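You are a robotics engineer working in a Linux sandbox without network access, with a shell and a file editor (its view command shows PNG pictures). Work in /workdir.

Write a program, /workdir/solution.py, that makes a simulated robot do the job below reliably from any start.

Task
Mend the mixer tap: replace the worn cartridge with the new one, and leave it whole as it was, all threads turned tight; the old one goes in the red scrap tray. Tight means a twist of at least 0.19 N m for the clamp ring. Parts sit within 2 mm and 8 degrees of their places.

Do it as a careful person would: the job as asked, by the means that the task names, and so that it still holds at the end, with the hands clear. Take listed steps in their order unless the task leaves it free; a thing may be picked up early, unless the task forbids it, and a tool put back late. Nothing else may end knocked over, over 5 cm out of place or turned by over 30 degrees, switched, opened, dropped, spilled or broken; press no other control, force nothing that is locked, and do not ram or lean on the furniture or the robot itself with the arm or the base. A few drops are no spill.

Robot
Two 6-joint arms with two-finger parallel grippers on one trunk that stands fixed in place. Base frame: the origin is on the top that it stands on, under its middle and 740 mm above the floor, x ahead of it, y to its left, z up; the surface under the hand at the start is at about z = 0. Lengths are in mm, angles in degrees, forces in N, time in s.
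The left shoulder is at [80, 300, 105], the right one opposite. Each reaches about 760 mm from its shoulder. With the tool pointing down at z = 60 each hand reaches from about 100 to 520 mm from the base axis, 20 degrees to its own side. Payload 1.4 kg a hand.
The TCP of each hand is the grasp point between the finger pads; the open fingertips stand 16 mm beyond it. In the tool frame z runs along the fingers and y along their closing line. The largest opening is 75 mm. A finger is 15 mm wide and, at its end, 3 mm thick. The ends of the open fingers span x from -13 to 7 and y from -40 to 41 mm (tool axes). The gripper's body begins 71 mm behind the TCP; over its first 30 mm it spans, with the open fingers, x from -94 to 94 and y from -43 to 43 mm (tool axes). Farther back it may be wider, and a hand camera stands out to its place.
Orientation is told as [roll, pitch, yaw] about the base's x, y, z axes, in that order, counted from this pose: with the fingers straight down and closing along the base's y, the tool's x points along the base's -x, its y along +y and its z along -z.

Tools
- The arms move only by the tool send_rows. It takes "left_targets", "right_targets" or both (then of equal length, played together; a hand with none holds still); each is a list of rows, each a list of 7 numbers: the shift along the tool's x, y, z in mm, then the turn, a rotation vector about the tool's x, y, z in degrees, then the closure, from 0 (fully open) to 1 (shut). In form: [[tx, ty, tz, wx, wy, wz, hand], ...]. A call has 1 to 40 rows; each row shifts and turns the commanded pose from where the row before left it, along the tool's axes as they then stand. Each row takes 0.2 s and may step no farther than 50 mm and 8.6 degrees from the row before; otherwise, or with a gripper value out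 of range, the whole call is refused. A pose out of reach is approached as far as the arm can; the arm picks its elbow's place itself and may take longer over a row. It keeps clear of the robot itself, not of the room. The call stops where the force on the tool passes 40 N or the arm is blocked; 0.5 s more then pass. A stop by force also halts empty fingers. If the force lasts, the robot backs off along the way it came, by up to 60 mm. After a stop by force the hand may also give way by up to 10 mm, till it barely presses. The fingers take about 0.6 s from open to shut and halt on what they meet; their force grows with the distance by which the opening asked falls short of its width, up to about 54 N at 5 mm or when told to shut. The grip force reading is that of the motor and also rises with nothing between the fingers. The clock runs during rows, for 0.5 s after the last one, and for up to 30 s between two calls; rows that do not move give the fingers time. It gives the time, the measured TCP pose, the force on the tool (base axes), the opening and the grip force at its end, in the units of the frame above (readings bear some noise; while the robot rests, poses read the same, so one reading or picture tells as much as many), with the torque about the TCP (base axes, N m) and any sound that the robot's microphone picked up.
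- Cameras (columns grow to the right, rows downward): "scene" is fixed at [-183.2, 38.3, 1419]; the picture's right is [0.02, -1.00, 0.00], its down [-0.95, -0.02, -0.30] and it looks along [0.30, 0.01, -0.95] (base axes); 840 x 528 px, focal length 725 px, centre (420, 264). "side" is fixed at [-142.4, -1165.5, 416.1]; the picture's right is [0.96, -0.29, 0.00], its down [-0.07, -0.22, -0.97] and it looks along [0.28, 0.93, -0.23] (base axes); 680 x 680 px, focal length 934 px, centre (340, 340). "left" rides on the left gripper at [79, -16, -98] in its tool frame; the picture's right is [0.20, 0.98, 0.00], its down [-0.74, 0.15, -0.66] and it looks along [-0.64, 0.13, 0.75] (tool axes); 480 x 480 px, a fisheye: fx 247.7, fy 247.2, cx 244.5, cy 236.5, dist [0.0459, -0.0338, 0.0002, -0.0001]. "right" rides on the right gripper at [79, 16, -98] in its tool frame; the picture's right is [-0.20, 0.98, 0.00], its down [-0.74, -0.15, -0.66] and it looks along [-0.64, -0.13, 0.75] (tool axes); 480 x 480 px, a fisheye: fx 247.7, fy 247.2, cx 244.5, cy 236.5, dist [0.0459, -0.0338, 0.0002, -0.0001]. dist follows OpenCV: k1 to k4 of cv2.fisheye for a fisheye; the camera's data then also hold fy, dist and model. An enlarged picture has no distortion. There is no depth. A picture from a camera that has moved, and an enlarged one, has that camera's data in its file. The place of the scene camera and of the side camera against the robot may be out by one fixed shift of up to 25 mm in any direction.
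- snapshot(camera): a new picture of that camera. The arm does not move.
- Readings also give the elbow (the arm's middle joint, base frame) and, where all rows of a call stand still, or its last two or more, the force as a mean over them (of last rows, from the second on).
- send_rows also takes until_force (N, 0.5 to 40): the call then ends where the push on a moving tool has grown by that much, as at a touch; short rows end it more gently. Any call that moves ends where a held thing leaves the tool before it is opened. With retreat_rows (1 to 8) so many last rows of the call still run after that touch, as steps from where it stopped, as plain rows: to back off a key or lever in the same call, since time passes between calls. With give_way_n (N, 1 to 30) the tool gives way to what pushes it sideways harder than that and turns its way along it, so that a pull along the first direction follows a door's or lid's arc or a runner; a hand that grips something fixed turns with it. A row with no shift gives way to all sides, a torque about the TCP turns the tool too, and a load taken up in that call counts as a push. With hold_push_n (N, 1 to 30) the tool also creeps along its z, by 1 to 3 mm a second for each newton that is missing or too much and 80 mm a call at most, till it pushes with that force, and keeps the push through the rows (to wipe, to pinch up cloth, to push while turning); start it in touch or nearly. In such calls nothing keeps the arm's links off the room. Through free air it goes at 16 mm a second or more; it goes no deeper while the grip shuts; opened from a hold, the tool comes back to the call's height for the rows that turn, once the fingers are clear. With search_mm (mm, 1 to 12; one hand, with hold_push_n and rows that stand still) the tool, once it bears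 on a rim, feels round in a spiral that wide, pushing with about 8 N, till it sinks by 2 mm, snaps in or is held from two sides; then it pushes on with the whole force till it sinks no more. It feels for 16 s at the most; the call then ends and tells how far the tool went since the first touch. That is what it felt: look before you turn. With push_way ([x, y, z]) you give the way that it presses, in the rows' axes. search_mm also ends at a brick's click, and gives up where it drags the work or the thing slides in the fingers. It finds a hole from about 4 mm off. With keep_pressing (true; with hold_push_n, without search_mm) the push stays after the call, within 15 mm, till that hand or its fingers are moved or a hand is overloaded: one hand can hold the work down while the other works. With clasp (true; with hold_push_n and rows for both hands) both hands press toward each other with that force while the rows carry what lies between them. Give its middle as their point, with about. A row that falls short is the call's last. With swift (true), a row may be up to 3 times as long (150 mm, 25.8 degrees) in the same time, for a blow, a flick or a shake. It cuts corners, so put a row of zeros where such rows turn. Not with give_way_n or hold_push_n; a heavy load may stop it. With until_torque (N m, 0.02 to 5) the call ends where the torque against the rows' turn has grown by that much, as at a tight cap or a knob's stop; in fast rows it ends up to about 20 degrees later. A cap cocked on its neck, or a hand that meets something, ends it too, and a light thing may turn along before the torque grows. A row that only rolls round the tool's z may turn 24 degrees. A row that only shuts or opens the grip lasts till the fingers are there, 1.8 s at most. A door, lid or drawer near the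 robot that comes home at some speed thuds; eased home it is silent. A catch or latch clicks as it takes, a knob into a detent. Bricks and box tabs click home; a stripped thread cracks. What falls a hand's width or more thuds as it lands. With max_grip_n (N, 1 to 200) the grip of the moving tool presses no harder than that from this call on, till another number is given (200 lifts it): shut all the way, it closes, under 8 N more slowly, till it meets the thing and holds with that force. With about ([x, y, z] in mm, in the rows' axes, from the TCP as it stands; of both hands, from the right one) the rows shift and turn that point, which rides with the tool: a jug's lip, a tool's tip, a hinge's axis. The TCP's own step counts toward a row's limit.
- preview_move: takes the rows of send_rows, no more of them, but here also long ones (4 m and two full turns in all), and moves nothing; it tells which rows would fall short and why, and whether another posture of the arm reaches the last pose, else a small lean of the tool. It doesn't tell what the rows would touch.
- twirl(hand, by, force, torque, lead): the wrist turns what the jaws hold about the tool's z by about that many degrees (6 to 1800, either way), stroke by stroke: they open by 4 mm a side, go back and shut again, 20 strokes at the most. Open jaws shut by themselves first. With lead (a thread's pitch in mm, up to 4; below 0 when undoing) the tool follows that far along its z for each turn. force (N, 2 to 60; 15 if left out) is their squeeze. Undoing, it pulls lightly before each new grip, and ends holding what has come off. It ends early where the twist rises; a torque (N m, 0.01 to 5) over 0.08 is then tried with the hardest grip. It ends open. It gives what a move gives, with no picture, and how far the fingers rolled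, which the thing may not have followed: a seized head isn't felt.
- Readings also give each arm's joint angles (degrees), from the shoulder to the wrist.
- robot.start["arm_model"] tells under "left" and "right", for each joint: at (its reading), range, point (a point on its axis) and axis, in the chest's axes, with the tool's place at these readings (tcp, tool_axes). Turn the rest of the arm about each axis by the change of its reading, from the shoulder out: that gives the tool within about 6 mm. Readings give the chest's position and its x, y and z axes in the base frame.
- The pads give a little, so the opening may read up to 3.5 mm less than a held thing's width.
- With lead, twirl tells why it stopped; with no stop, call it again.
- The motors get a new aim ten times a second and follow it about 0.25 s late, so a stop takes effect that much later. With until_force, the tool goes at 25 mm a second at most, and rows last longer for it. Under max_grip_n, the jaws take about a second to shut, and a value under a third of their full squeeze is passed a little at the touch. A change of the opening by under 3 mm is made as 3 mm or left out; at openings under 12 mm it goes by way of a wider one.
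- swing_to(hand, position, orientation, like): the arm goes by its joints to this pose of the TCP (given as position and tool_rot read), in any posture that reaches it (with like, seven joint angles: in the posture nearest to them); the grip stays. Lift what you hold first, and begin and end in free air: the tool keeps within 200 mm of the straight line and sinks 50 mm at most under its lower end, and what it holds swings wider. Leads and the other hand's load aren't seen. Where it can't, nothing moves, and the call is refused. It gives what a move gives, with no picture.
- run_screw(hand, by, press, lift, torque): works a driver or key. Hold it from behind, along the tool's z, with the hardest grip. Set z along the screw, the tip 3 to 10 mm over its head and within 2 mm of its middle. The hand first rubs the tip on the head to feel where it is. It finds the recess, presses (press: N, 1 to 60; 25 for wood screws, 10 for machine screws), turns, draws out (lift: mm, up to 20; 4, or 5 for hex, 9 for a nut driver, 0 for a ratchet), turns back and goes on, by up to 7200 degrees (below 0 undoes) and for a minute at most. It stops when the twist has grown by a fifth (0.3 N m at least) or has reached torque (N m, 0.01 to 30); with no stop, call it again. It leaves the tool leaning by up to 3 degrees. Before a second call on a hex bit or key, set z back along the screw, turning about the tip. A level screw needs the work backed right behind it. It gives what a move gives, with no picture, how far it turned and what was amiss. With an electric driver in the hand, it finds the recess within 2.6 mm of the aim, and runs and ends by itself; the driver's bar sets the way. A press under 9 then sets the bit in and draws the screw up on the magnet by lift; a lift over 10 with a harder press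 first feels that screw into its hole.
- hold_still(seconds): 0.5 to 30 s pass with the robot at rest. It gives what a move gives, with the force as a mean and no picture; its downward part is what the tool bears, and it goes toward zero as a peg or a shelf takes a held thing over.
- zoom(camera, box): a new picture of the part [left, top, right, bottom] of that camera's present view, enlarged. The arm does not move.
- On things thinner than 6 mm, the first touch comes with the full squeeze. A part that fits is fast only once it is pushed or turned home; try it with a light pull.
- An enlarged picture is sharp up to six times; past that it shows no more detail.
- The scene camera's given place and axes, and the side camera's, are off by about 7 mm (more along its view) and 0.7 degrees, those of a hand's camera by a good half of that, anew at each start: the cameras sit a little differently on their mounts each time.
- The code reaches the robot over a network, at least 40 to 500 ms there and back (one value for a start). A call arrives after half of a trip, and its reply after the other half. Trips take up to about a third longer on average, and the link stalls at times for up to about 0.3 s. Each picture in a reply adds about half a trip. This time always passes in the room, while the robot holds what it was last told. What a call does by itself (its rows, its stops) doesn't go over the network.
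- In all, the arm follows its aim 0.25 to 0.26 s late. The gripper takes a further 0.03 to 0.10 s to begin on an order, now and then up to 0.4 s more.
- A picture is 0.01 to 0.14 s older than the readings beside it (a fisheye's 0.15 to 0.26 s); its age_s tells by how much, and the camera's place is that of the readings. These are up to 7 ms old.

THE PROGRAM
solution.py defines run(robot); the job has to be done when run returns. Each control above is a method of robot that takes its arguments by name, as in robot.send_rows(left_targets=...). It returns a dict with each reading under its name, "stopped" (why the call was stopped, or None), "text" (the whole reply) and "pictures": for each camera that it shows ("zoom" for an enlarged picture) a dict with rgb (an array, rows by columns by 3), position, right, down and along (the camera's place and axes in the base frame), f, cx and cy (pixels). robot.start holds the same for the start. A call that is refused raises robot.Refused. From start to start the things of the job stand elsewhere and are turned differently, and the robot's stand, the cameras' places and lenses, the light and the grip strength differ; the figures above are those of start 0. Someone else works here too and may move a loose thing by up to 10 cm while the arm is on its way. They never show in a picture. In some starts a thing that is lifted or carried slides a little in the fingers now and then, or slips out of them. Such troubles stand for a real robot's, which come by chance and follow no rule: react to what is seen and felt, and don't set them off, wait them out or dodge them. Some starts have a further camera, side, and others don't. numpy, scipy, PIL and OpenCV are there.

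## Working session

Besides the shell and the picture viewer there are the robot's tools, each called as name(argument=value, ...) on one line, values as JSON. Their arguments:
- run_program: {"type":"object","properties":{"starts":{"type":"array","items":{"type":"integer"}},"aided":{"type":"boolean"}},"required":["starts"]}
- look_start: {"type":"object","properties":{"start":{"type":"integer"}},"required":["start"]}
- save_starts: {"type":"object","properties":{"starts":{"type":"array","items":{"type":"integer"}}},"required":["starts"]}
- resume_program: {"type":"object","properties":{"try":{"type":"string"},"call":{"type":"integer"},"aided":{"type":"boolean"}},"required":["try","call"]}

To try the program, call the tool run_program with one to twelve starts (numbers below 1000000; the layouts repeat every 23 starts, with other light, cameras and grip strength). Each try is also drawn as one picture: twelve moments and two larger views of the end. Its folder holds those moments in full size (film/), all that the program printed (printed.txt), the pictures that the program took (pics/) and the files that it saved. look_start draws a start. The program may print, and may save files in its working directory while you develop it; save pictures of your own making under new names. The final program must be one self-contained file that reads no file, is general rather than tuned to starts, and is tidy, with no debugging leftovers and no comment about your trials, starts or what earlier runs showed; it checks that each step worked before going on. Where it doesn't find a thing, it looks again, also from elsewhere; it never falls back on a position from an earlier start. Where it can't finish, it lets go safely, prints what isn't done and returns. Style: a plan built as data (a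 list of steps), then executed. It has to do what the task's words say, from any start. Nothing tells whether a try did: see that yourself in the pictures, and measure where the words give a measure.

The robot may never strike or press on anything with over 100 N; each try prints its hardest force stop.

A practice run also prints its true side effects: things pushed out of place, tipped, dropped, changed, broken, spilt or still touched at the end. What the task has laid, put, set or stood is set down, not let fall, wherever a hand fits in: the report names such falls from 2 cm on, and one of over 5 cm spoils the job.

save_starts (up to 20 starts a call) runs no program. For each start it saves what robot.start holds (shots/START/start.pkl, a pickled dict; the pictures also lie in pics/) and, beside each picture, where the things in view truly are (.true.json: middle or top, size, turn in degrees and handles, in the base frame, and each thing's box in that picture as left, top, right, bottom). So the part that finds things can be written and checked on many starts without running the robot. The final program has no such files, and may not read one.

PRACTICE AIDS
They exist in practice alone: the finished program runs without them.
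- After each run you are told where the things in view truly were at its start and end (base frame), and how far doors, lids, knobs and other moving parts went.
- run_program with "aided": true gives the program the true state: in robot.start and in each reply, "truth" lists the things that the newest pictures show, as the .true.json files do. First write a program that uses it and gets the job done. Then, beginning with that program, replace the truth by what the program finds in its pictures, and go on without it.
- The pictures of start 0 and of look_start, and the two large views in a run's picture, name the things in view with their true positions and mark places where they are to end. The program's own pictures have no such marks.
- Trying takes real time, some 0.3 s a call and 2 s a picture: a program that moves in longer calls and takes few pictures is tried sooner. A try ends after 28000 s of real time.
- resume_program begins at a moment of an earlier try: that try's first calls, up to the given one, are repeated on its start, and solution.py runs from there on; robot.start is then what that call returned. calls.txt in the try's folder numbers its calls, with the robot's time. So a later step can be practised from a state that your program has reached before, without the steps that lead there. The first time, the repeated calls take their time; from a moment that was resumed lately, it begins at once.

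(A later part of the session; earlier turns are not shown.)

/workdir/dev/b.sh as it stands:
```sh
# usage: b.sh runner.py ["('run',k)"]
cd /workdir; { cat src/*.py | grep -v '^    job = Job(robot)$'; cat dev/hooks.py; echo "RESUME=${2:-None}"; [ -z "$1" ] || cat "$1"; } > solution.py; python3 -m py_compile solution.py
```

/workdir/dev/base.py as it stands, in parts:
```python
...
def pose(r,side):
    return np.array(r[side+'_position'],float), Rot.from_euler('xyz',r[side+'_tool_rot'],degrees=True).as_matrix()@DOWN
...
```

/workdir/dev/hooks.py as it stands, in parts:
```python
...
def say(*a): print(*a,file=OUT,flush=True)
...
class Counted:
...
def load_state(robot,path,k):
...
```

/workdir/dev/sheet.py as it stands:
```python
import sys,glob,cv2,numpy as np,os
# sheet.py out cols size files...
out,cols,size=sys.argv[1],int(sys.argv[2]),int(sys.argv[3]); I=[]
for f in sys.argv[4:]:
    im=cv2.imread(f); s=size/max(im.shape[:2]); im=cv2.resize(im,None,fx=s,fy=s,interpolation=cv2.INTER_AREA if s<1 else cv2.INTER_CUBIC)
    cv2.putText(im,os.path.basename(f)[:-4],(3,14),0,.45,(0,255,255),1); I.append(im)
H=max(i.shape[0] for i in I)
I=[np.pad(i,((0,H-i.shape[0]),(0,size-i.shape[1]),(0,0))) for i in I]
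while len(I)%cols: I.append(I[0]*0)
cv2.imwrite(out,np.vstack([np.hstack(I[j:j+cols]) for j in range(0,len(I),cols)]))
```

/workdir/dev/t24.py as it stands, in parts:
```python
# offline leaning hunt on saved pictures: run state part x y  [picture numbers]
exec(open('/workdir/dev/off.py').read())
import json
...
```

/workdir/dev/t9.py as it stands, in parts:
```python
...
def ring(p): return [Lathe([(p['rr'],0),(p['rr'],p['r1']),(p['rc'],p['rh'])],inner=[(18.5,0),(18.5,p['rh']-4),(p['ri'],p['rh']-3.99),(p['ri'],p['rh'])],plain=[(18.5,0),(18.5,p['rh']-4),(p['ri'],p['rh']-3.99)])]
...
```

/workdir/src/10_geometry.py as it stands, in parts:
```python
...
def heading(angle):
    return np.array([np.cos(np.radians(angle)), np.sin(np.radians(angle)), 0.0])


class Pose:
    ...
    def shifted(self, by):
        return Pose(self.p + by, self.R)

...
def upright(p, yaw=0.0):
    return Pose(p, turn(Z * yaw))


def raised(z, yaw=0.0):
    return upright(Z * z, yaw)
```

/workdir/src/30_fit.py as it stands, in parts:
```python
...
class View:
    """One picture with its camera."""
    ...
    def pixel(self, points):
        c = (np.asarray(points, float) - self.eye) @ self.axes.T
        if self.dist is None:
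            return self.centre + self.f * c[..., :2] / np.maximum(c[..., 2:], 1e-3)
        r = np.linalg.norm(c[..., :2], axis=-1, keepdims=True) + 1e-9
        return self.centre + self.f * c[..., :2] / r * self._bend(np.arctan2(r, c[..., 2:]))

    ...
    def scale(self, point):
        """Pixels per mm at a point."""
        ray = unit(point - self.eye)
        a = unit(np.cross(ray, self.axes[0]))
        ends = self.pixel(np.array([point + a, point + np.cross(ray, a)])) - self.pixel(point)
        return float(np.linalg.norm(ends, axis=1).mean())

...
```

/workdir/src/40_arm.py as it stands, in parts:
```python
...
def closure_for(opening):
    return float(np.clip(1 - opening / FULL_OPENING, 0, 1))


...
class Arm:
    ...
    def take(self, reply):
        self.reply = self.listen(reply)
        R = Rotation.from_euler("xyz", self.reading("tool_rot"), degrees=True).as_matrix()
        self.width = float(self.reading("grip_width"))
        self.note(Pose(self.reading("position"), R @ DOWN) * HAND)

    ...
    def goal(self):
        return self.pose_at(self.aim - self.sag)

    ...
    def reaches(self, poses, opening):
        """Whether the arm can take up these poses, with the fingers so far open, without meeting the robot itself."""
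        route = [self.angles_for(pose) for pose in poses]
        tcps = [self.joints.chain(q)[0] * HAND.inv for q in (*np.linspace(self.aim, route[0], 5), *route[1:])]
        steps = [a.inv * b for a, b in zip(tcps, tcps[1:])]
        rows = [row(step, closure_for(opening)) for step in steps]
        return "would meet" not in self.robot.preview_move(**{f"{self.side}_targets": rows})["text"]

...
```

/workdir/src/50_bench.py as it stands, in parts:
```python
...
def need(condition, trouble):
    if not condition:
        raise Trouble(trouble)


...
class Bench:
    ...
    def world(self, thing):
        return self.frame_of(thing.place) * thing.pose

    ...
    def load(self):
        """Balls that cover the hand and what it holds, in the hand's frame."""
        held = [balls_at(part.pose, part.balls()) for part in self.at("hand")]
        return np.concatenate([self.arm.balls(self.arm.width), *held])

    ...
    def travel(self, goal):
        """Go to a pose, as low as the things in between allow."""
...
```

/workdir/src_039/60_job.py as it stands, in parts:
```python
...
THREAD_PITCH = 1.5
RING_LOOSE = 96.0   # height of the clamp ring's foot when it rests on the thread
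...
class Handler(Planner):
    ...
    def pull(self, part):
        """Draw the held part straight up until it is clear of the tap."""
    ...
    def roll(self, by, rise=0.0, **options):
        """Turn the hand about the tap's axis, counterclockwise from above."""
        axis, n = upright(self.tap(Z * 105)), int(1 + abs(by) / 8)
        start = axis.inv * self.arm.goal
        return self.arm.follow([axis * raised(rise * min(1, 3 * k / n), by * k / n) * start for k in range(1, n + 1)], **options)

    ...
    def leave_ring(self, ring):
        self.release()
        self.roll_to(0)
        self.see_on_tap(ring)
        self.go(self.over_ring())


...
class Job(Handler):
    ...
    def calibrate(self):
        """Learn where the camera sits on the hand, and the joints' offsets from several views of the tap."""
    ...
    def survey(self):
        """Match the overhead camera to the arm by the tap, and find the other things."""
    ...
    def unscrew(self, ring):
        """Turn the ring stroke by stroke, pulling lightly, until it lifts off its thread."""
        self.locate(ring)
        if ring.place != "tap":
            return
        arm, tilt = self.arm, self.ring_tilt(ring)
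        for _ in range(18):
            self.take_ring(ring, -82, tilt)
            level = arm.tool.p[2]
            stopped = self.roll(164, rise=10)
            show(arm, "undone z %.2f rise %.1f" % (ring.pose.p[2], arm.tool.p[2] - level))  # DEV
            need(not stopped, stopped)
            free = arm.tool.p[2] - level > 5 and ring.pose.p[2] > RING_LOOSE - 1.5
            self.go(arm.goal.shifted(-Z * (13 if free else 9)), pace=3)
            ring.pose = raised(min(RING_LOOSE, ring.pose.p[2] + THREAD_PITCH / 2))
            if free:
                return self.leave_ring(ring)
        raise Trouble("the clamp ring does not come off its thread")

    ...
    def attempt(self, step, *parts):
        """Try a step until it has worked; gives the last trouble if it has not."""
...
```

resume_program(try="040_start250", call=180, aided=true)

```text
start 250: the program ran to its end; ended at 399 s after 2 calls; force stops 0; side effects: mt ring is still touched; picture: runs/041_start250/film.png
truly, at the start (base frame, mm): mixer tap body middle [245.0, -172.0, 58.0], turned -114.0 degrees; new cartridge middle [178.0, -388.0, 38.0], turned -162.0 degrees; dome cover middle [270.0, -183.0, 113.0], turned -114.0 degrees; tap lever middle [245.0, -172.0, 146.0], turned -114.0 degrees; scrap top [331.0, -406.0, 12.0], turned -98.0 degrees; mixer tap board middle [320.0, -207.0, 12.0], turned -98.0 degrees; red scrap tray middle [331.0, -406.0, 22.0], turned -98.0 degrees; mixer tap leaflet middle [635.0, 155.0, 133.0], turned -90.0 degrees; green t-shirt middle [361.0, -702.0, 32.0], its own corners (two of the hem, then the upper outer ends) [[365.0, -781.0, 1.0], [357.0, -709.0, 1.0], [459.0, -653.0, 1.0], [284.0, -757.0, 1.0]], the middle of its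 top edge [383.0, -618.0, 5.0], 20% lying open
truly, at the end (base frame, mm): mixer tap body middle [246.0, -173.0, 58.0], turned -114.0 degrees; new cartridge middle [178.0, -389.0, 38.0], turned -162.0 degrees; clamp ring middle [274.0, -184.0, 126.0], turned -91.0 degrees; dome cover middle [388.0, -276.0, 25.0], turned -145.0 degrees; tap lever middle [222.0, -11.0, 23.0], turned -64.0 degrees; worn cartridge middle [271.0, -184.0, 116.0], turned -114.0 degrees; scrap top [331.0, -406.0, 12.0], turned -98.0 degrees; mixer tap board middle [320.0, -207.0, 12.0], turned -98.0 degrees; red scrap tray middle [331.0, -406.0, 22.0], turned -98.0 degrees; mixer tap leaflet middle [635.0, 155.0, 133.0], turned -90.0 degrees; packing board middle [310.0, -130.0, -296.0], turned 90.0 degrees
truly, parts that move: fold-out airer turns from 0 (shut) to 90 (open) degrees: 0 at the start, 0 to 0 on the way, 0 at the end
clock: 397.7
left_position: [398.0, 294.3, 111.6]
left_tool_rot: [-0.5, 0.7, 0.1]
left_wrist_force: [0.1, -1.0, -0.3]
left_wrist_torque: [-0.03, 0.0, 0.05]
left_grip_width: 75.0
left_grasp_force: 0.1
left_joint angles: [0.6, 25.3, 0.0, 76.7, 78.7, 89.5, 0.7]
left_elbow: [192.9, 299.1, 344.2]
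right_position: [271.4, -181.1, 134.5]
right_tool_rot: [0.1, -3.0, 111.4]
right_wrist_force: [1.2, 0.2, -0.4]
right_wrist_torque: [0.05, -0.02, -0.02]
right_grip_width: 42.7
right_grasp_force: 60.3
right_joint angles: [37.4, -5.0, 0.0, 106.7, 77.5, 87.1, -73.9]
right_elbow: [58.1, -302.0, 367.9]
right joints allow a turn about the tool's z of: [210.0, -40.0]
chest position: [0.1, 0.1, 104.9]
chest axes: [[1.0, 0.0, 0.0], [0.0, 1.0, 0.0], [0.0, 0.0, 1.0]]
right mixer tap body [246.0, -173.0, 58.0] 0
right clamp ring [274.0, -184.0, 126.0] 1
scene mixer tap body [246.0, -173.0, 58.0] 0
scene clamp ring [274.0, -184.0, 126.0] 1
```

resume_program(try="040_start250", call=181, aided=true)

```text
start 250: the program ran to its end; ended at 401 s after 2 calls; force stops 0; side effects: mt ring is still touched; picture: runs/042_start250/film.png
truly, at the start (base frame, mm): mixer tap body middle [245.0, -172.0, 58.0], turned -114.0 degrees; new cartridge middle [178.0, -388.0, 38.0], turned -162.0 degrees; dome cover middle [270.0, -183.0, 113.0], turned -114.0 degrees; tap lever middle [245.0, -172.0, 146.0], turned -114.0 degrees; scrap top [331.0, -406.0, 12.0], turned -98.0 degrees; mixer tap board middle [320.0, -207.0, 12.0], turned -98.0 degrees; red scrap tray middle [331.0, -406.0, 22.0], turned -98.0 degrees; mixer tap leaflet middle [635.0, 155.0, 133.0], turned -90.0 degrees; green t-shirt middle [361.0, -702.0, 32.0], its own corners (two of the hem, then the upper outer ends) [[365.0, -781.0, 1.0], [357.0, -709.0, 1.0], [459.0, -653.0, 1.0], [284.0, -757.0, 1.0]], the middle of its top edge [383.0, -618.0, 5.0], 20% lying open
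truly, at the end (base frame, mm): mixer tap body middle [246.0, -173.0, 58.0], turned -114.0 degrees; new cartridge middle [178.0, -389.0, 38.0], turned -162.0 degrees; clamp ring middle [271.0, -187.0, 121.0], turned -91.0 degrees; dome cover middle [388.0, -276.0, 25.0], turned -145.0 degrees; tap lever middle [222.0, -11.0, 23.0], turned -64.0 degrees; worn cartridge middle [271.0, -184.0, 116.0], turned -114.0 degrees; scrap top [331.0, -406.0, 12.0], turned -98.0 degrees; mixer tap board middle [320.0, -207.0, 12.0], turned -98.0 degrees; red scrap tray middle [331.0, -406.0, 22.0], turned -98.0 degrees; mixer tap leaflet middle [635.0, 155.0, 133.0], turned -90.0 degrees; packing board middle [310.0, -130.0, -296.0], turned 90.0 degrees
clock: 399.8
left_position: [398.0, 294.3, 111.6]
left_tool_rot: [-0.5, 0.7, 0.1]
left_wrist_force: [0.1, -1.0, -0.3]
left_wrist_torque: [-0.03, 0.0, 0.05]
left_grip_width: 75.0
left_grasp_force: 0.1
left_joint angles: [0.6, 25.3, 0.0, 76.7, 78.7, 89.5, 0.7]
left_elbow: [192.9, 299.1, 344.2]
right_position: [268.6, -183.3, 129.3]
right_tool_rot: [0.2, -2.9, 111.4]
right_wrist_force: [0.3, 0.3, 5.7]
right_wrist_torque: [0.12, -0.02, 0.01]
right_grip_width: 42.7
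right_grasp_force: 60.3
right_joint angles: [37.4, -5.7, 0.0, 108.5, 76.5, 87.1, -73.9]
right_elbow: [55.1, -304.0, 367.9]
right joints allow a turn about the tool's z of: [210.0, -40.0]
chest position: [0.1, 0.1, 104.9]
chest axes: [[1.0, 0.0, 0.0001], [0.0, 1.0, 0.0], [-0.0001, 0.0, 1.0]]
right mixer tap body [246.0, -173.0, 58.0] 0
right clamp ring [271.0, -187.0, 121.0] 1
scene mixer tap body [246.0, -173.0, 58.0] 0
scene clamp ring [271.0, -187.0, 121.0] 1
```

resume_program(try="040_start250", call=182, aided=true)

```text
start 250: the program ran to its end; ended at 402 s after 2 calls; force stops 1, the hardest at 40 N; side effects: none; picture: runs/043_start250/film.png
truly, at the start (base frame, mm): mixer tap body middle [245.0, -172.0, 58.0], turned -114.0 degrees; new cartridge middle [178.0, -388.0, 38.0], turned -162.0 degrees; dome cover middle [270.0, -183.0, 113.0], turned -114.0 degrees; tap lever middle [245.0, -172.0, 146.0], turned -114.0 degrees; scrap top [331.0, -406.0, 12.0], turned -98.0 degrees; mixer tap board middle [320.0, -207.0, 12.0], turned -98.0 degrees; red scrap tray middle [331.0, -406.0, 22.0], turned -98.0 degrees; mixer tap leaflet middle [635.0, 155.0, 133.0], turned -90.0 degrees; green t-shirt middle [361.0, -702.0, 32.0], its own corners (two of the hem, then the upper outer ends) [[365.0, -781.0, 1.0], [357.0, -709.0, 1.0], [459.0, -653.0, 1.0], [284.0, -757.0, 1.0]], the middle of its top edge [383.0, -618.0, 5.0], 20% lying open
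truly, at the end (base frame, mm): mixer tap body middle [246.0, -173.0, 58.0], turned -114.0 degrees; new cartridge middle [178.0, -389.0, 38.0], turned -162.0 degrees; clamp ring middle [75.0, 10.0, 22.0], turned 153.0 degrees; dome cover middle [388.0, -276.0, 25.0], turned -145.0 degrees; tap lever middle [222.0, 18.0, 23.0], turned -119.0 degrees; worn cartridge middle [270.0, -184.0, 117.0], turned -115.0 degrees; scrap top [331.0, -406.0, 12.0], turned -98.0 degrees; mixer tap board middle [320.0, -207.0, 12.0], turned -98.0 degrees; red scrap tray middle [331.0, -406.0, 22.0], turned -98.0 degrees; mixer tap leaflet middle [635.0, 155.0, 133.0], turned -90.0 degrees; packing board middle [310.0, -130.0, -296.0], turned 90.0 degrees
clock: 400.9
left_position: [398.0, 294.3, 111.6]
left_tool_rot: [-0.5, 0.7, 0.1]
left_wrist_force: [0.1, -1.0, -0.3]
left_mean force: [-0.47, -0.04, 0.69]
left_wrist_torque: [-0.04, 0.04, -0.04]
left_grip_width: 75.0
left_grasp_force: 0.1
left_joint angles: [0.6, 25.3, 0.0, 76.7, 78.7, 89.5, 0.7]
left_elbow: [192.9, 299.1, 344.2]
right_position: [268.7, -184.0, 129.2]
right_tool_rot: [0.2, -2.9, 111.1]
right_wrist_force: [-0.7, -1.3, -0.8]
right_mean force: [0.78, 1.18, 6.74]
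right_wrist_torque: [-0.02, -0.01, 0.02]
right_grip_width: 57.8
right_grasp_force: 0.0
right_joint angles: [37.2, -5.7, 0.0, 108.6, 76.5, 87.1, -73.9]
right_elbow: [54.9, -304.0, 368.1]
right joints allow a turn about the tool's z of: [210.0, -40.0]
chest position: [0.1, 0.1, 104.9]
chest axes: [[1.0, 0.0, 0.0], [0.0, 1.0, 0.0], [0.0, 0.0, 1.0]]
heard: thud
stops so far: 1, the hardest at 40 N
stopped in row 1 (right hand): the force on the tool passed its limit at 40 N (the readings are from after the stop); the commanded pose is now the measured one
right mixer tap body [246.0, -173.0, 58.0] 0
right clamp ring [74.0, 8.0, 22.0] 91
scene mixer tap body [246.0, -173.0, 58.0] 0
scene clamp ring [75.0, 10.0, 22.0] 90
```

```bash
cd /workdir && grep -h "^TROUBLE" runs/03[378]_start*/log.txt | sed 's/TROUBLE \([0-9]*\)_[0-9]* /\1 /; s/ call [0-9]*$//' | cut -c1-90 | sort | uniq -c | sort -rn | head -50; grep -h "undone z" runs/03[378]_start*/log.txt | awk '{ if ($5>3) print $3,$5}' | sort -n | tr '\n' ';'; grep -n "def look_at" -A18 src/55_look.py; grep -n "def push_home" -A18 src/60_job.py
```

```text
     10 12 the board has no free spot
      7 12 the lever is out of reach
      3 12 the lever is not where it was
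      3 12 no grip on the lever will do
      2 9 the clamp ring is not where it was
      1 9 stopped in row 8 (right hand): the held thing left the tool; the commanded pose is now t
      1 9 stopped in row 10 (right hand): the held thing left the tool; the commanded pose is now 
      1 6 stopped in row 9 (right hand): the held thing left the tool; the commanded pose is now t
      1 6 stopped in row 3 (right hand): the held thing left the tool; the commanded pose is now t
      1 6 stopped in row 3 (left hand): the held thing left the tool; the commanded pose is now th
      1 3 the lever is out of reach
      1 3 stopped in row 3 (right hand): the held thing left the tool; the commanded pose is now t
      1 12 stopped in row 8 (right hand): the held thing left the tool; the commanded pose is now 
      1 12 stopped in row 5 (right hand): the held thing left the tool; the commanded pose is now 
      1 12 a pose is out of reach
      1 11 the dome cover is not where it was
      1 11 stopped in row 9 (right hand): the held thing left the tool; the commanded pose is now 
91.68 3.2;92.28 3.4;92.39 3.5;92.52 3.1;93.66 3.2;93.66 3.3;95.52 8.4;95.56 6.4;95.59 6.6;95.59 8.2;95.60 7.9;95.61 8.4;95.63 10.4;95.64 8.2;95.66 8.2;95.69 7.5;95.69 8.7;95.69 8.7;95.70 6.1;95.70 8.5;95.71 7.7;95.71 8.5;95.73 7.9;95.75 7.8;95.76 8.1;95.78 8.7;95.79 5.2;95.80 7.3;95.80 8.0;95.84 8.4;95.84 9.0;95.88 8.0;95.90 6.3;95.90 7.7;95.94 8.6;96.01 8.2;121:    def look_at(self, point, anew=False):
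122-        """Bring the hand's camera near a point, from a side where the tap does not hide it; anew: from another side."""
123-        arm, blocks = self.arm, self.blocks()
124-        way, out = arm.azimuth(point), np.linalg.norm((point - arm.joints.foot)[:2])
125-        under = arm.joints.foot + heading(way) * np.clip(out, 235, 450)
126-        poses = [arm.lifted(Pose(under - heading(way + side) * 35, attitude(way + side, 0)), height)
127-                 for height in (120, 210) for side in (0, 50, -50, 95, -95)]
128-
129-        def merit(pose):
130-            hidden = self.tap_screen()[0].hides(point[None], (pose * arm.camera).p, 10)[0]
131-            stale = anew and pose.R[:, 1] @ arm.tool.R[:, 1] > 0.8
132-            spare = min(room(balls_at(pose, self.load()), blocks).min(), 15)
133-            return spare - 12 * (hidden + 0.9 * stale) - 99 * (arm.margin(pose) < 1)
134-
135-        self.travel(max(poses, key=merit))
136-
137-    def lookouts(self, thing):
138-        """Searches (camera, centre, reach, rests) for a thing; moves the arm so that each can be made."""
139-        arm = self.arm
150:    def push_home(self, part, home, forces, spin):
151-        """Push the held part onto the tap, by harder and harder forces until it is home, and let go."""
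152-        tap, self.arm.snapped = self.tap, False
153-        for force in forces:
154-            self.press(part, force, spin)
155-            self.see_over_tap(part, home + 20)
156-            reached = self.tap.inv * self.world(part)
157-            say("pressed", force, reached.p, reached.lean)  # DEV
158-            if self.arm.snapped if part.snaps else reached.p[2] < home + 0.7:
159-                break
160-        self.body.pose = tap  # the loaded arm bends, which made the tap seem lower
161-        self.go(tap * reached * part.pose.inv, pace=4)
162-        self.put(part, "tap", tap * reached)
163-        self.release()
164-
165-    # ---- the thread
166-
167-    def on_ring(self, ring, offset, tilt):
168-        return pinching(self.tap(Z * (ring.pose.p[2] + ring.pinch)), attitude(self.arm.azimuth(self.tap.p) + offset, tilt))
```

```bash
cd /workdir && python3 - <<'E'
def sub(path, a, b):
    s=open(path).read()
    assert s.count(a)==1,(path,a,s.count(a))
    open(path,'w').write(s.replace(a,b))
sub('src/60_job.py','''        """Turn the ring stroke by stroke, pulling lightly, until it lifts off its thread."""''','''        """Turn the ring stroke by stroke, pulling lightly, until it leaves its thread, and lift it off."""''')
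sub('src/60_job.py','''            level = arm.tool.p[2]
            stopped = self.roll(164, rise=10)
''','''            level, held = arm.tool.p[2], arm.tool.inv * self.world(ring)
            stopped = self.roll(164, rise=10)
''')
sub('src/60_job.py','''            free = arm.tool.p[2] - level > 5 and ring.pose.p[2] > RING_LOOSE - 1.5
            self.go(arm.goal.shifted(-Z * (13 if free else 9)), pace=3)
            ring.pose = raised(min(RING_LOOSE, ring.pose.p[2] + THREAD_PITCH / 2))
            if free:
                return self.leave_ring(ring)
''','''            if arm.tool.p[2] - level > 5 and ring.pose.p[2] > RING_LOOSE - 1.5:
                ring.place, ring.pose = "hand", held
                return self.pull(ring)
            self.go(arm.goal.shifted(-Z * 9), pace=3)
            ring.pose = raised(min(RING_LOOSE, ring.pose.p[2] + THREAD_PITCH / 2))
''')
sub('src/60_job.py','''        self.go(tap * reached * part.pose.inv, pace=4)
        self.put(part, "tap", tap * reached)
''','''        caught = reached.p[2] > part.mouth - 1.5
        self.go(tap * reached.shifted(Z * 10 * caught) * part.pose.inv, pace=4)
        need(not caught, f"the {part.name} catches on the tap")
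        self.put(part, "tap", tap * reached)
''')
sub('src/55_look.py','''        self.travel(max(poses, key=merit))
''','''        poses.sort(key=merit, reverse=True)
        self.travel(next((pose for pose in poses if arm.reaches([pose], arm.width)), poses[0]))
''')
E
sed -n '/def leave_ring/,/^# ----/p' src/60_job.py; sed -n '/def tighten/,/when a step fails/p' src/60_job.py; tail -22 src/60_job.py; grep -h "^pressed" runs/03[378]_start*/log.txt | sed 's/\[ */[/' | awk '{print $2,$5}' | tr -d ']' | awk '{k=$1" "int($2+0.5); c[k]++} END{for(k in c) print k, c[k]}' | sort -k2,2n -k1,1n | tr '\n' ';'; ls runs/040_start250/pics/*scene.png; cat dev/drop.py
```

```text
    def leave_ring(self, ring):
        self.release()
        self.roll_to(0)
        self.see_on_tap(ring)
        self.go(self.over_ring())


# ---------------------------------------------------------------- the job
    def tighten(self, ring):
        """Screw the ring down until it meets its stop, or stays firm while the fingers slip."""
        self.locate(ring)
        if ring.place != "tap":
            self.install(ring)
        arm, tilt = self.arm, self.ring_tilt(ring)
        for _ in range(18):
            self.take_ring(ring, 82, tilt)
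            stopped = self.roll(-150, rise=-6, until_torque=0.2)
            show(arm, "done up z %.2f yaw %.0f" % (ring.pose.p[2], bearing(arm.tool.R[:, 1])))  # DEV
            ring.pose = raised(max(ring.seat, ring.pose.p[2] - THREAD_PITCH * 0.4))
            twists = []
            while stopped and len(twists) < 18 and max(twists, default=0) < AT_STOP and self.rolled() > -85:
                self.roll(-3)
                twists.append(arm.reading("wrist_torque")[2])
                show(arm, "twist yaw %.1f" % bearing(arm.tool.R[:, 1]))  # DEV
            if max(twists, default=0) > AT_STOP or sum(twist > FIRM for twist in twists) > 10:
                self.roll(4)
                self.leave_ring(ring)
                need(ring.pose.p[2] < ring.seat + 1, "the clamp ring has jammed on its thread")
                for part in self.at("tap"):
                    part.pose = raised(part.seat)
                return
        raise Trouble("the clamp ring does not come tight")

    # ---- when a step fails
    ("set the clamp ring on", Job.install, "ring"),
    ("tighten the clamp ring", Job.tighten, "ring"),
    ("put the dome cover on", Job.install, "dome"),
    ("put the lever on", Job.install, "lever"),
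    ("move the hand clear", Job.stow),
]


def run(robot):
    job = Job(robot)
    job, first = dev_start(robot)  # DEV
    for number, (what, step, *names) in enumerate(PLAN):
        if number < first: continue  # DEV
        dev_step(job, number, what)  # DEV
        trouble = job.attempt(step, *(job.parts[name] for name in names))
        if trouble:
            job.let_go()
            print(f"Could not {what}: {trouble}.")
            print("Not done: " + "; ".join(entry[0] for entry in PLAN[number:]) + ".")
            return
    dev_step(job, 99, "done")  # DEV
    print("The tap is mended and the worn cartridge is in the scrap tray.")
14 78 29;14 79 1;14 88 11;24 88 6;14 89 19;24 89 3;7 96 27;7 97 3;14 122 3;24 122 7;14 123 19;24 123 13;14 124 6;runs/040_start250/pics/000_scene.png
runs/040_start250/pics/001_scene.png
runs/040_start250/pics/030_scene.png
runs/040_start250/pics/031_scene.png
runs/040_start250/pics/032_scene.png
runs/040_start250/pics/033_scene.png
runs/040_start250/pics/236_scene.png
runs/040_start250/pics/324_scene.png

def run(robot):
    job,first=dev_start(robot)
    rng=np.random.default_rng(int(abs(job.robot.start['right_position'][0]*10+job.robot.start['left_position'][1]*1000))+SEED)
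    for k,(what,step,*names) in enumerate(PLAN[:3]):
        if k<first: continue
        dev_step(job,k,what)
        if job.attempt(step): return print('fail',k)
    def drop(job,part,height,tilt,roll):
        job.hold(part); spot=job.free_spot(part); pose=(spot*part.pose.inv).shifted(Z*height)
        az=job.arm.azimuth(pose.p)
        pose=pose.nudged(np.r_[0,0,0,heading(az)*roll]).nudged(np.r_[0,0,0,np.cross(heading(az),Z)*tilt])
        job.travel(job.arm.lifted(pose,pose.p[2])); job.arm.grip(75); job.put(part,'lost',job.world(part)); say('DROPPED',part.name,part.pose.p,part.pose.lean)
    def mend(job,part):
        job.hold(part,for_tap=True); job.lay_aside(part)
    for k,name in enumerate(('lever','dome','new')):
        if 3+2*k<first-1: continue
        part=job.parts[name]
        if 3+2*k>=first:
            dev_step(job,3+2*k,'drop '+name)
            if job.attempt(drop,part,rng.uniform(70,130),rng.uniform(0,45),rng.choice([-1,1])*rng.uniform(35,65)): print('fail drop',name); continue
        dev_step(job,4+2*k,'mend '+name)
        print(name,job.attempt(mend,part))
        if job.at('hand'): job.let_go()
    dev_step(job,99,'done')
SEED=0
```

save_starts(starts=[250])

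```text
shots/250: start.pkl, pics/000_scene.true.json, pics/000_right.true.json, pics/000_left.true.json, pics/000_side.true.json
```

```bash
cd /workdir && sed -i 's/caught = reached.p\[2\] > part.mouth - 1.5/caught = reached.p[2] > part.mouth - 1/' src/60_job.py && cat > dev/post.py <<'E'

def dev_start(robot):
    if RESUME:
        job=load_state(robot,*RESUME); say('resumed',RESUME)
        if '_' in str(RESUME[1]): job.attempt(Job.recover)
        return job,int(str(RESUME[1]).split('_')[0])
    st=pickle.load(open('/workdir/shots/250/start.pkl','rb'))
    pickle.dump(st,open('start.pkl','wb'))
    job=Job(Counted(robot,st)); job.robot.n=420
    for a in job.arms.values(): a.take(robot.start); a.aim=a.angles; a.closure=closure_for(a.width)
    P=job.parts
    job.body.place,job.body.pose='table',upright((271,-184,8),-204)
    P['new'].place,P['new'].pose='tap',raised(78)
    P['worn'].place,P['worn'].pose='table',upright((337,-410,12))
    P['dome'].place,P['dome'].pose='table',upright((388,-276,8))
    P['lever'].place,P['lever'].pose='lost',upright((222,-11,8))
    P['ring'].place,P['ring'].pose='lost',upright((75,10,0))
    job.calibrate(); job.survey()
    job.before=View({**st['pictures']['scene'],'rgb':cv2.imread('/workdir/runs/040_start250/pics/031_scene.png')[:,:,::-1].copy()},job.overhead.shift)
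    return job,9
E
sh dev/b.sh dev/post.py; python3 dev/sheet.py v/a.jpg 2 700 runs/040_start250/pics/03[0-3]_scene.png; sed -n 418,421p runs/040_start250/calls.txt
```

```text
418 877.9 s send_rows
419 879.0 s swing_to
420 883.9 s send_rows
421 890.4 s send_rows
```

View /workdir/v/a.jpg

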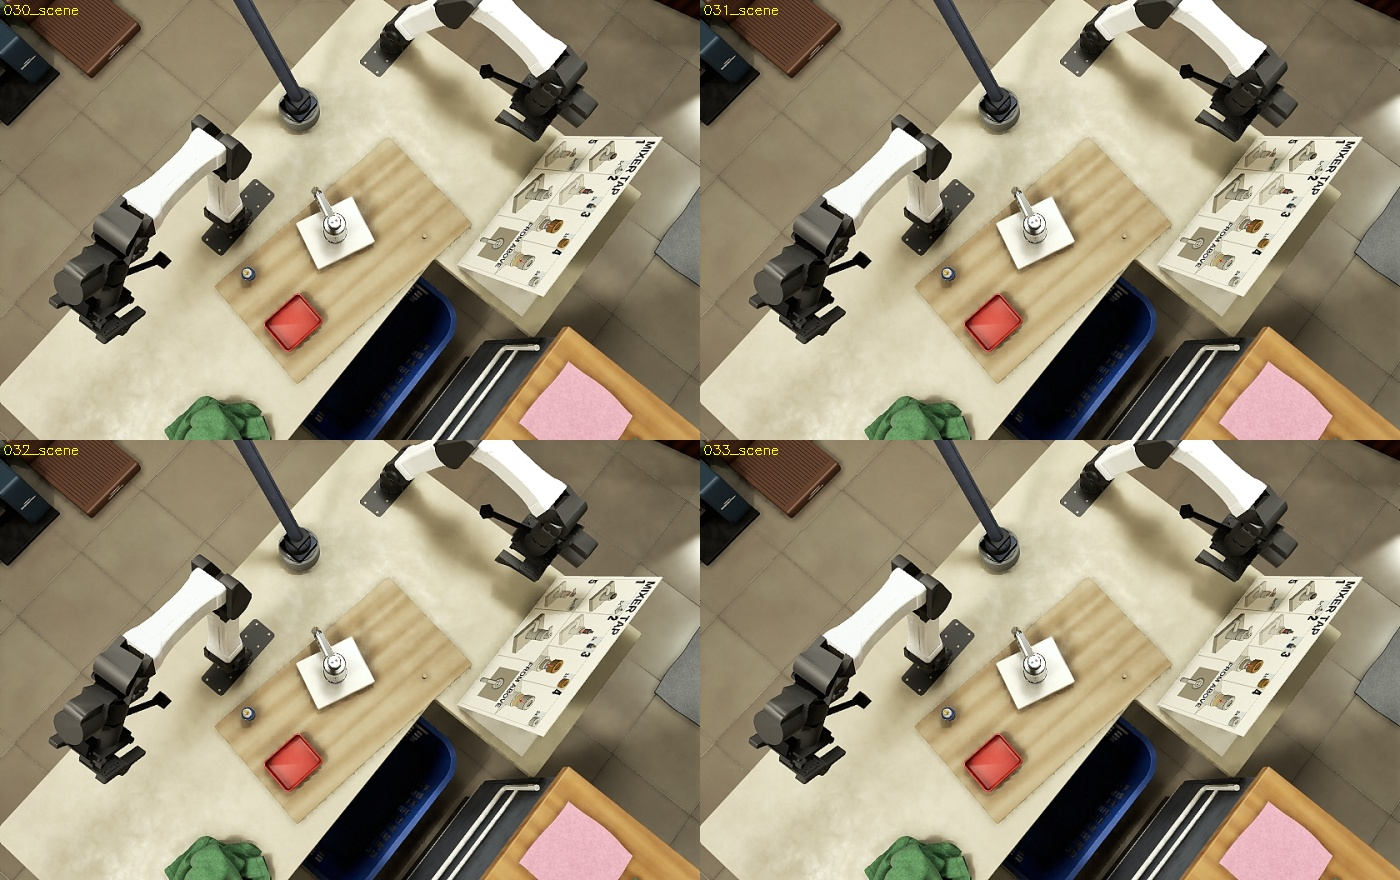

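resume_program(try="040_start250", call=420, aided=true)

```text
start 250: the program ran to its end; ended at 1201 s after 113 calls; force stops 1, the hardest at 40 N; side effects: none; picture: runs/045_start250/film.png
truly, at the start (base frame, mm): mixer tap body middle [245.0, -172.0, 58.0], turned -114.0 degrees; new cartridge middle [178.0, -388.0, 38.0], turned -162.0 degrees; dome cover middle [270.0, -183.0, 113.0], turned -114.0 degrees; tap lever middle [245.0, -172.0, 146.0], turned -114.0 degrees; scrap top [331.0, -406.0, 12.0], turned -98.0 degrees; mixer tap board middle [320.0, -207.0, 12.0], turned -98.0 degrees; red scrap tray middle [331.0, -406.0, 22.0], turned -98.0 degrees; mixer tap leaflet middle [635.0, 155.0, 133.0], turned -90.0 degrees; green t-shirt middle [361.0, -702.0, 32.0], its own corners (two of the hem, then the upper outer ends) [[365.0, -781.0, 1.0], [357.0, -709.0, 1.0], [459.0, -653.0, 1.0], [284.0, -757.0, 1.0]], the middle of its top edge [383.0, -618.0, 5.0], 20% lying open
truly, at the end (base frame, mm): mixer tap body middle [246.0, -173.0, 58.0], turned -114.0 degrees; new cartridge middle [146.0, -449.0, 22.0], turned 26.0 degrees; clamp ring middle [75.0, 10.0, 22.0], turned 153.0 degrees; dome cover middle [387.0, -276.0, 25.0], turned -145.0 degrees; tap lever middle [222.0, 18.0, 23.0], turned -119.0 degrees; worn cartridge middle [345.0, -414.0, 42.0], turned 157.0 degrees; scrap top [334.0, -407.0, 12.0], turned -98.0 degrees; green t-shirt middle [361.0, -702.0, 32.0], its own corners (two of the hem, then the upper outer ends) [[365.0, -781.0, 1.0], [357.0, -709.0, 1.0], [459.0, -653.0, 1.0], [284.0, -757.0, 1.0]], the middle of its top edge [383.0, -618.0, 5.0], 20% lying open; red scrap tray middle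 [334.0, -407.0, 22.0], turned -98.0 degrees
TROUBLE 9_0 the clamp ring is out of reach
TROUBLE 9_1 the clamp ring is out of reach
Could not set the clamp ring on: the clamp ring is out of reach.
Not done: set the clamp ring on; tighten the clamp ring; put the dome cover on; put the lever on; move the hand clear.
```

```bash
cd /workdir && cut -c1-220 runs/045_start250/log.txt | sed -n 1,70p; ls runs/045_start250/*.pkl
```

```text
travel [ 271. -184.  223.] 15 level 0 spare 8
      TRUE 424 mixer tap body [ 246. -173.   58. -114.    0.]
      TRUE 424 new cartridge [ 146. -449.   22.   26.   90.]
      TRUE 424 clamp ring [ 75.  10.  22. 153.  90.]
      TRUE 424 dome cover [ 387. -276.   25. -145.    0.]
      TRUE 424 tap lever [ 222.   18.   23. -119.    0.]
      TRUE 424 worn cartridge [ 345. -414.   42.  157.    0.]
      TRUE 424 red scrap tray [ 334. -407.   22.  -98.    0.]
  #1 fingers 0.93 n 146 moved [ 7.9  1.3 -4.  -0.3 -0.2 -0.1]
  #2 hunt tap merit 0.68 lean 0 0.67 n 343 moved [-1.6  2.5  2.8  2.  -0.2  1.8]
  #3 tap 0.68 n 1271 moved [-0.3 -0.1  1.3  0.   0.4  0.2]
offsets [-0.  -0.2  0.   0.9  1.6 -1.1] [ 3.8  5.5 -3.5] [ 271.1 -182.     8. ] 0.08409988519849776
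travel [ 271.1 -182.   203. ] 11 level 0 spare 13
  #4 tap 0.68 n 1274 moved [-0.2  1.2  0.7  0.5  0.1  0. ]
offsets [-0.  -0.   0.3  0.4  2.5  0.4] [ 2.9  6.7 -2. ] [ 272.6 -181.1    8. ] 0.6052570895746298
travel [ 272.6 -181.1  203. ] 18 level 0 spare 13
  #5 tap 0.72 n 1343 moved [-0.3 -0.  -0.6  0.1 -0.   0.1]
offsets [-0.  -0.   0.2  0.6  2.5  0.3] [ 3.1  6.8 -2.2] [ 272.5 -181.3    8. ] 0.8863100658640634
travel [ 272.5 -181.3  203. ] 16 level 0 spare 13
  #6 tap 0.63 n 1268 moved [ 0.5 -0.4  0.2 -0.2 -0.2 -0.3]
offsets [-0.  -0.1  0.2  0.6  2.6  0.8] [ 3.3  6.8 -2.4] [ 272.5 -181.5    8. ] 0.8871884710799804
travel [ 322.1 -153.8  310. ] 7 level 0 spare 29
travel [  86.2 -598.8  310. ] 24 level 0 spare 131
  #7 hunt tap merit 0.87 lean 0 0.81 n 866 moved [-3.  -0.8 -2.4  0.   0.5  0.1]
  #8 hunt board merit 0.78 lean 0 0.91 n 173 moved [ 0.3  0.1  5.1 -0.5  0.4 -0.5]
located board table [ 321.8 -205.4    4. ] yaw 172 lean 0
  #9 hunt scrap tray merit 0.60 lean 0 0.83 n 224 moved [ -5.8  -3.1 -20.5   0.3   0.4   1.5]
located scrap tray table [ 333.9 -405.    22. ] yaw 82 lean 0
== 9 set the clamp ring on call 447 real 429 cpu 10
travel [100.7 -13.8 210. ] 41 level 0 spare 3
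  #10 hunt clamp ring merit 0.72 lean 90 0.66 n 295 moved [ 0.2 -0.6  3.2  0.  -0.  -2.3]
  #11 hunt clamp ring merit 0.72 lean 90 0.77 n 263 moved [ 2.1 -1.5  3.3  0.5 -0.2 -2.5]
  #12 hunt clamp ring merit 0.59 lean 90 0.42 n 267 moved [-1.1 -0.2  0.9 -1.3  1.   2.4]
  #13 hunt clamp ring merit 0.55 lean 90 0.54 n 188 moved [-2.1  4.  -4.5  0.7 -0.8 -1.3]
  #14 hunt clamp ring merit 0.51 lean 90 0.36 n 256 moved [-1.   1.3 -3.2  1.1 -1.2 -0.3]
  #15 hunt clamp ring merit 0.51 lean 90 0.38 n 295 moved [-0.5  0.2 -1.4  0.5  0.9 -0.6]
  #16 hunt clamp ring merit 0.50 lean 0 0.46 n 313 moved [ 2.7 -0.   2.7  2.8 -9.1  0. ]
  #17 hunt clamp ring merit 0.49 lean 90 0.47 n 284 moved [-0.2  0.1  5.5  0.8 -0.9 -0.9]
  #18 hunt clamp ring merit 0.69 lean 90 0.75 n 267 moved [-1.6  1.9 -3.   0.5 -0.3  3.4]
  #19 hunt clamp ring merit 0.68 lean 90 0.65 n 299 moved [-0.1  0.6 -3.8 -0.   0.   3.6]
  #20 hunt clamp ring merit 0.58 lean 75 0.49 n 217 moved [-3.2  3.8 -8.3  0.1 -0.4 -0.1]
  #21 hunt clamp ring merit 0.58 lean 105 0.48 n 317 moved [ 0.3 -0.9  3.8 -0.4 -1.3 -5. ]
  #22 hunt clamp ring merit 0.55 lean 75 0.48 n 179 moved [ -4.6   4.7 -11.4  -1.6   1.9  -3.2]
  #23 hunt clamp ring merit 0.55 lean 15 0.54 n 275 moved [ -2.4   6.4 -11.8   5.2   0.2  -1. ]
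  #24 hunt clamp ring merit 0.54 lean 105 0.56 n 284 moved [-2.9  2.9 -8.3 -0.  -0.2 -0.3]
  #25 hunt clamp ring merit 0.54 lean 15 0.52 n 315 moved [-0.2 -0.7  2.3  0.2  1.8  0.1]
located clamp ring table [75.2 16.6 25. ] yaw -27 lean 90
travel [360.1 295.4 310. ] 2 level 0 spare 131
travel [ 86.2 599.  310. ] 20 level 0 spare 131
TROUBLE 9_0 the clamp ring is out of reach call 457
trouble | t 952.3 [103.1 -12.9 210.6] F [-0.5 -1.1 -0.6] T [-0.02, -0.01, 0.01] w 74.9 0.0  stops so far: 1, the hardest at 40 N
travel [106.4   4.1 210. ] 2 level 0 spare 1
  #26 hunt clamp ring merit 0.73 lean 90 0.68 n 311 moved [ 0.5 -1.   2.7 -0.   0.  -2.5]
  #27 hunt clamp ring merit 0.70 lean 90 0.75 n 273 moved [ 1.5 -2.   3.1  0.5 -0.2 -2.8]
  #28 hunt clamp ring merit 0.55 lean 90 0.45 n 239 moved [ 0.9 -1.   5.   0.9 -1.   1.2]
  #29 hunt clamp ring merit 0.51 lean 90 0.50 n 252 moved [-2.4  4.5 -7.9  3.4 -0.7 -0.9]
  #30 hunt clamp ring merit 0.50 lean 0 0.47 n 325 moved [ 1.6  1.1 -0.3  3.  -7.9  0. ]
  #31 hunt clamp ring merit 0.49 lean 90 0.50 n 284 moved [-0.8  1.  -1.5  0.1 -0.1 -0.7]
  #32 hunt clamp ring merit 0.48 lean 90 0.35 n 282 moved [-2.5  1.3  1.2 -0.1  0.1  8.2]
  #33 hunt clamp ring merit 0.47 lean 90 0.42 n 315 moved [ 1.3 -2.1  5.5  2.5  7.7  1.9]
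  #34 hunt clamp ring merit 0.70 lean 90 0.67 n 313 moved [-1.1  0.9 -4.1  0.  -0.   3.6]
  #35 hunt clamp ring merit 0.69 lean 90 0.73 n 274 moved [-1.5  1.2 -3.8  0.5 -0.3  3.3]
  #36 hunt clamp ring merit 0.53 lean 30 0.42 n 332 moved [-0.7  0.8 -4.4  3.3 -0.3 -0.8]
  #37 hunt clamp ring merit 0.52 lean 120 0.44 n 303 moved [-1.5  2.3 -4.3 -2.7 -0.3  3.6]
  #38 hunt clamp ring merit 0.52 lean 90 0.46 n 263 moved [ 0.3  3.4 -5.6  2.5 -0.6 -6.9]
  #39 hunt clamp ring merit 0.52 lean 60 0.55 n 283 moved [ -3.7   4.4 -13.4  -1.8  -5.6   2. ]
  #40 hunt clamp ring merit 0.52 lean 120 0.45 n 301 moved [ 0.9 -0.2  2.5  0.8  0.1  1.4]
  #41 hunt clamp ring merit 0.51 lean 45 0.41 n 322 moved [-2.5  0.  -5.2 -3.6  2.5  2.5]
travel [ 48.9  -4.5 210. ] 17 level 270 spare -29
  #42 hunt clamp ring merit 0.70 lean 90 0.80 n 413 moved [-0.6 -1.3  3.3  0.4 -0.2 -2.8]
runs/045_start250/before.pkl
runs/045_start250/fits.pkl
runs/045_start250/start.pkl
runs/045_start250/state9.pkl
runs/045_start250/state9_0.pkl
runs/045_start250/state9_1.pkl
runs/045_start250/state9_2.pkl
runs/045_start250/state9_3.pkl
runs/045_start250/state9_4.pkl
runs/045_start250/state9_5.pkl
runs/045_start250/state9_6.pkl
```

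```bash
cd /workdir && cut -c1-220 runs/045_start250/log.txt | sed -n '70,400p' | grep -v "hunt clamp" | head -50; grep -c preview runs/045_start250/calls.txt; tail -110 runs/045_start250/calls.txt | awk '{printf "%s:%s ", $1,$4} END{print ""}'; cat dev/off.py; python3 dev/sheet.py v/a.jpg 2 600 runs/045_start250/fit011.jpg runs/045_start250/fit042.jpg
```

```text
located clamp ring table [75.  18.4 24.5] yaw 62 lean 90
TROUBLE 9_1 the clamp ring is out of reach call 469
trouble | t 995.3 [ 49.3  -3.7 208.8] F [0.6 1.  1.3] T [0.0, -0.03, 0.03] w 75.0 0.1  stops so far: 1, the hardest at 40 N
travel [106.2   5.8 120. ] 20 level 270 spare -26
travel [ 46.9  -5.  210. ] 20 level 270 spare -25
located clamp ring table [75.2 18.2 25.1] yaw -27 lean 90
TROUBLE 9_2 the clamp ring is out of reach call 481
trouble | t 1029.6 [ 46.6  -2.9 208.8] F [-0.8  0.5 -0.3] T [0.03, 0.01, 0.01] w 75.0 0.0  stops so far: 1, the hardest at 40 N
travel [106.4   5.7 120. ] 20 level 270 spare -26
travel [ 46.8  -4.9 210. ] 20 level 270 spare -24
located clamp ring table [75.1 18.2 24.7] yaw 62 lean 90
TROUBLE 9_3 the clamp ring is out of reach call 493
trouble | t 1066.9 [ 45.9  -4.6 208.8] F [-0.9  0.2 -0.2] T [-0.02, -0.02, 0.04] w 74.7 0.0  stops so far: 1, the hardest at 40 N
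travel [106.3   5.7 120. ] 20 level 270 spare -24
travel [ 46.7  -5.  210. ] 20 level 270 spare -24
located clamp ring table [75.1 18.3 24.9] yaw -27 lean 90
TROUBLE 9_4 the clamp ring is out of reach call 505
trouble | t 1104.4 [ 46.6  -4.8 206.9] F [-0.6  0.5 -0.3] T [0.0, -0.01, 0.01] w 74.6 0.1  stops so far: 1, the hardest at 40 N
travel [106.3   5.8 120. ] 20 level 270 spare -24
travel [ 46.8  -4.9 210. ] 20 level 270 spare -24
located clamp ring table [75.4 18.4 24.4] yaw -27 lean 90
TROUBLE 9_5 the clamp ring is out of reach call 517
trouble | t 1139.7 [ 46.5  -4.9 208.8] F [ 0.9 -0.4  0.3] T [0.01, -0.01, 0.03] w 74.6 0.1  stops so far: 1, the hardest at 40 N
travel [106.5   5.8 120. ] 20 level 270 spare -24
travel [ 46.6  -5.1 210. ] 20 level 270 spare -24
located clamp ring table [75.2 18.1 24.8] yaw 62 lean 90
TROUBLE 9_6 the clamp ring is out of reach call 529
trouble | t 1174.5 [ 45.8  -4.5 207.5] F [-0.3 -0.3 -0.5] T [0.05, -0.04, 0.0] w 74.6 0.1  stops so far: 1, the hardest at 40 N
travel [ 45.7  -0.2 310. ] 21 level 270 spare -6
travel [  86.2 -598.8  310. ] 29 level 0 spare 3
77
424:zoom 425:snapshot 426:snapshot 427:zoom 428:send_rows 429:snapshot 430:zoom 431:send_rows 432:snapshot 433:zoom 434:send_rows 435:snapshot 436:zoom 437:snapshot 438:zoom 439:send_rows 440:send_rows 441:zoom 442:zoom 443:snapshot 444:snapshot 445:snapshot 446:snapshot 447:zoom 448:send_rows 449:preview_move 450:preview_move 451:send_rows 452:send_rows 453:zoom 454:zoom 455:swing_to 456:send_rows 457:send_rows 458:send_rows 459:send_rows 460:preview_move 461:preview_move 462:send_rows 463:zoom 464:zoom 465:preview_move 466:preview_move 467:send_rows 468:zoom 469:zoom 470:send_rows 471:send_rows 472:preview_move 473:preview_move 474:send_rows 475:zoom 476:zoom 477:preview_move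 478:preview_move 479:send_rows 480:zoom 481:zoom 482:send_rows 483:send_rows 484:preview_move 485:preview_move 486:send_rows 487:zoom 488:zoom 489:preview_move 490:preview_move 491:send_rows 492:zoom 493:zoom 494:send_rows 495:send_rows 496:preview_move 497:preview_move 498:send_rows 499:zoom 500:zoom 501:preview_move 502:preview_move 503:send_rows 504:zoom 505:zoom 506:send_rows 507:send_rows 508:preview_move 509:preview_move 510:send_rows 511:zoom 512:zoom 513:preview_move 514:preview_move 515:send_rows 516:zoom 517:zoom 518:send_rows 519:send_rows 520:preview_move 521:preview_move 522:send_rows 523:zoom 524:zoom 525:preview_move 526:preview_move 527:send_rows 528:zoom 529:zoom 530:send_rows 531:send_rows 532:send_rows 533:send_rows 
import glob,sys,os
os.chdir('/tmp')
exec(''.join(open(f).read() for f in sorted(glob.glob('/workdir/src/*.py')))+open('/workdir/dev/hooks.py').read())
say=print
class Rb:
    Refused=Exception; start=None
    def preview_move(s,**k): return {'text':''}
def load(run,k):
    return load_state(Rb(),run,k)
```

View /workdir/v/a.jpg

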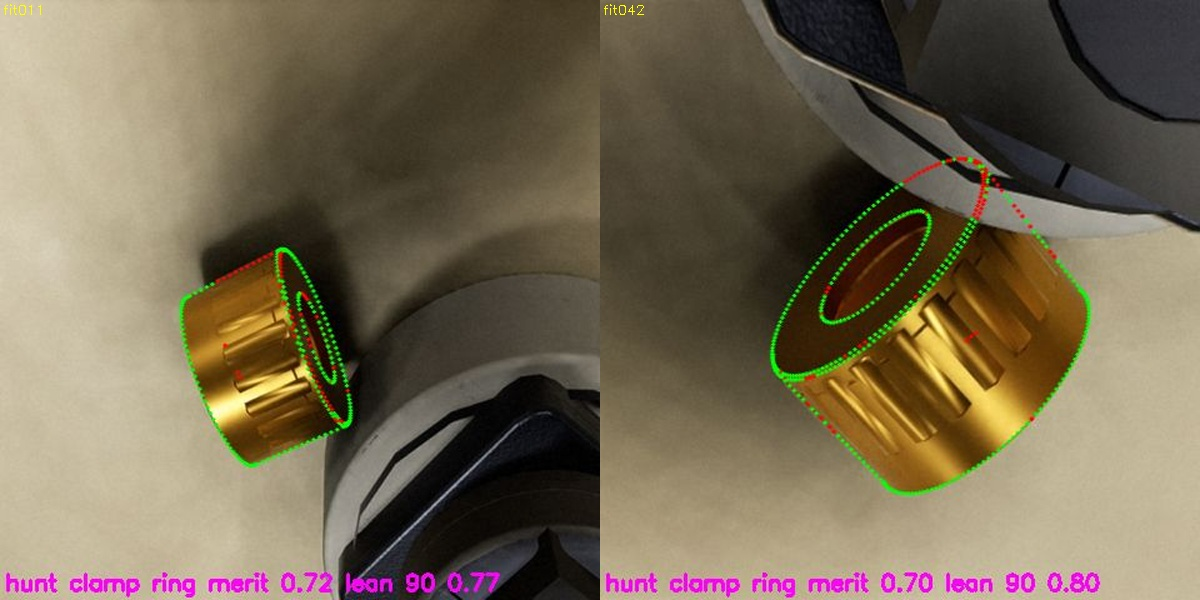

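```bash
cd /workdir && cat > dev/t30.py <<'E'
exec(open('/workdir/dev/off.py').read())
import pickle
I=[]
for s in (0,5,11,250):
    st=pickle.load(open(f'/workdir/shots/{s}/start.pkl','rb'))
    for cam in ('side','scene'):
        if cam not in st['pictures']: continue
        v=View(st['pictures'][cam]); im=v.rgb[:,:,::-1].copy(); c=v.pixel(np.array([0,0,60.])); k=v.scale(np.zeros(3)); h=int(130*k)
        S=400/(2*h); M=np.array([[S,0,-S*(c[0]-h)],[0,S,-S*(c[1]-h)]]); im=cv2.warpAffine(im,M,(400,400),flags=cv2.INTER_CUBIC)
        for r,z in ((50,0),(50,40),(35,80),(20,150)):
            for a in range(0,360,12):
                u=M@np.r_[v.pixel(heading(a)*r+Z*z),1]; cv2.circle(im,(int(u[0]),int(u[1])),1,(0,255,0),-1)
        cv2.putText(im,f'{s} {cam}',(3,14),0,.5,(0,255,255)); I.append(im)
while len(I)%4: I.append(I[0]*0)
cv2.imwrite('/workdir/v/a.jpg',np.vstack([np.hstack(I[j:j+4]) for j in range(0,len(I),4)]))
E
python3 dev/t30.py
```

```text
(no output)
```

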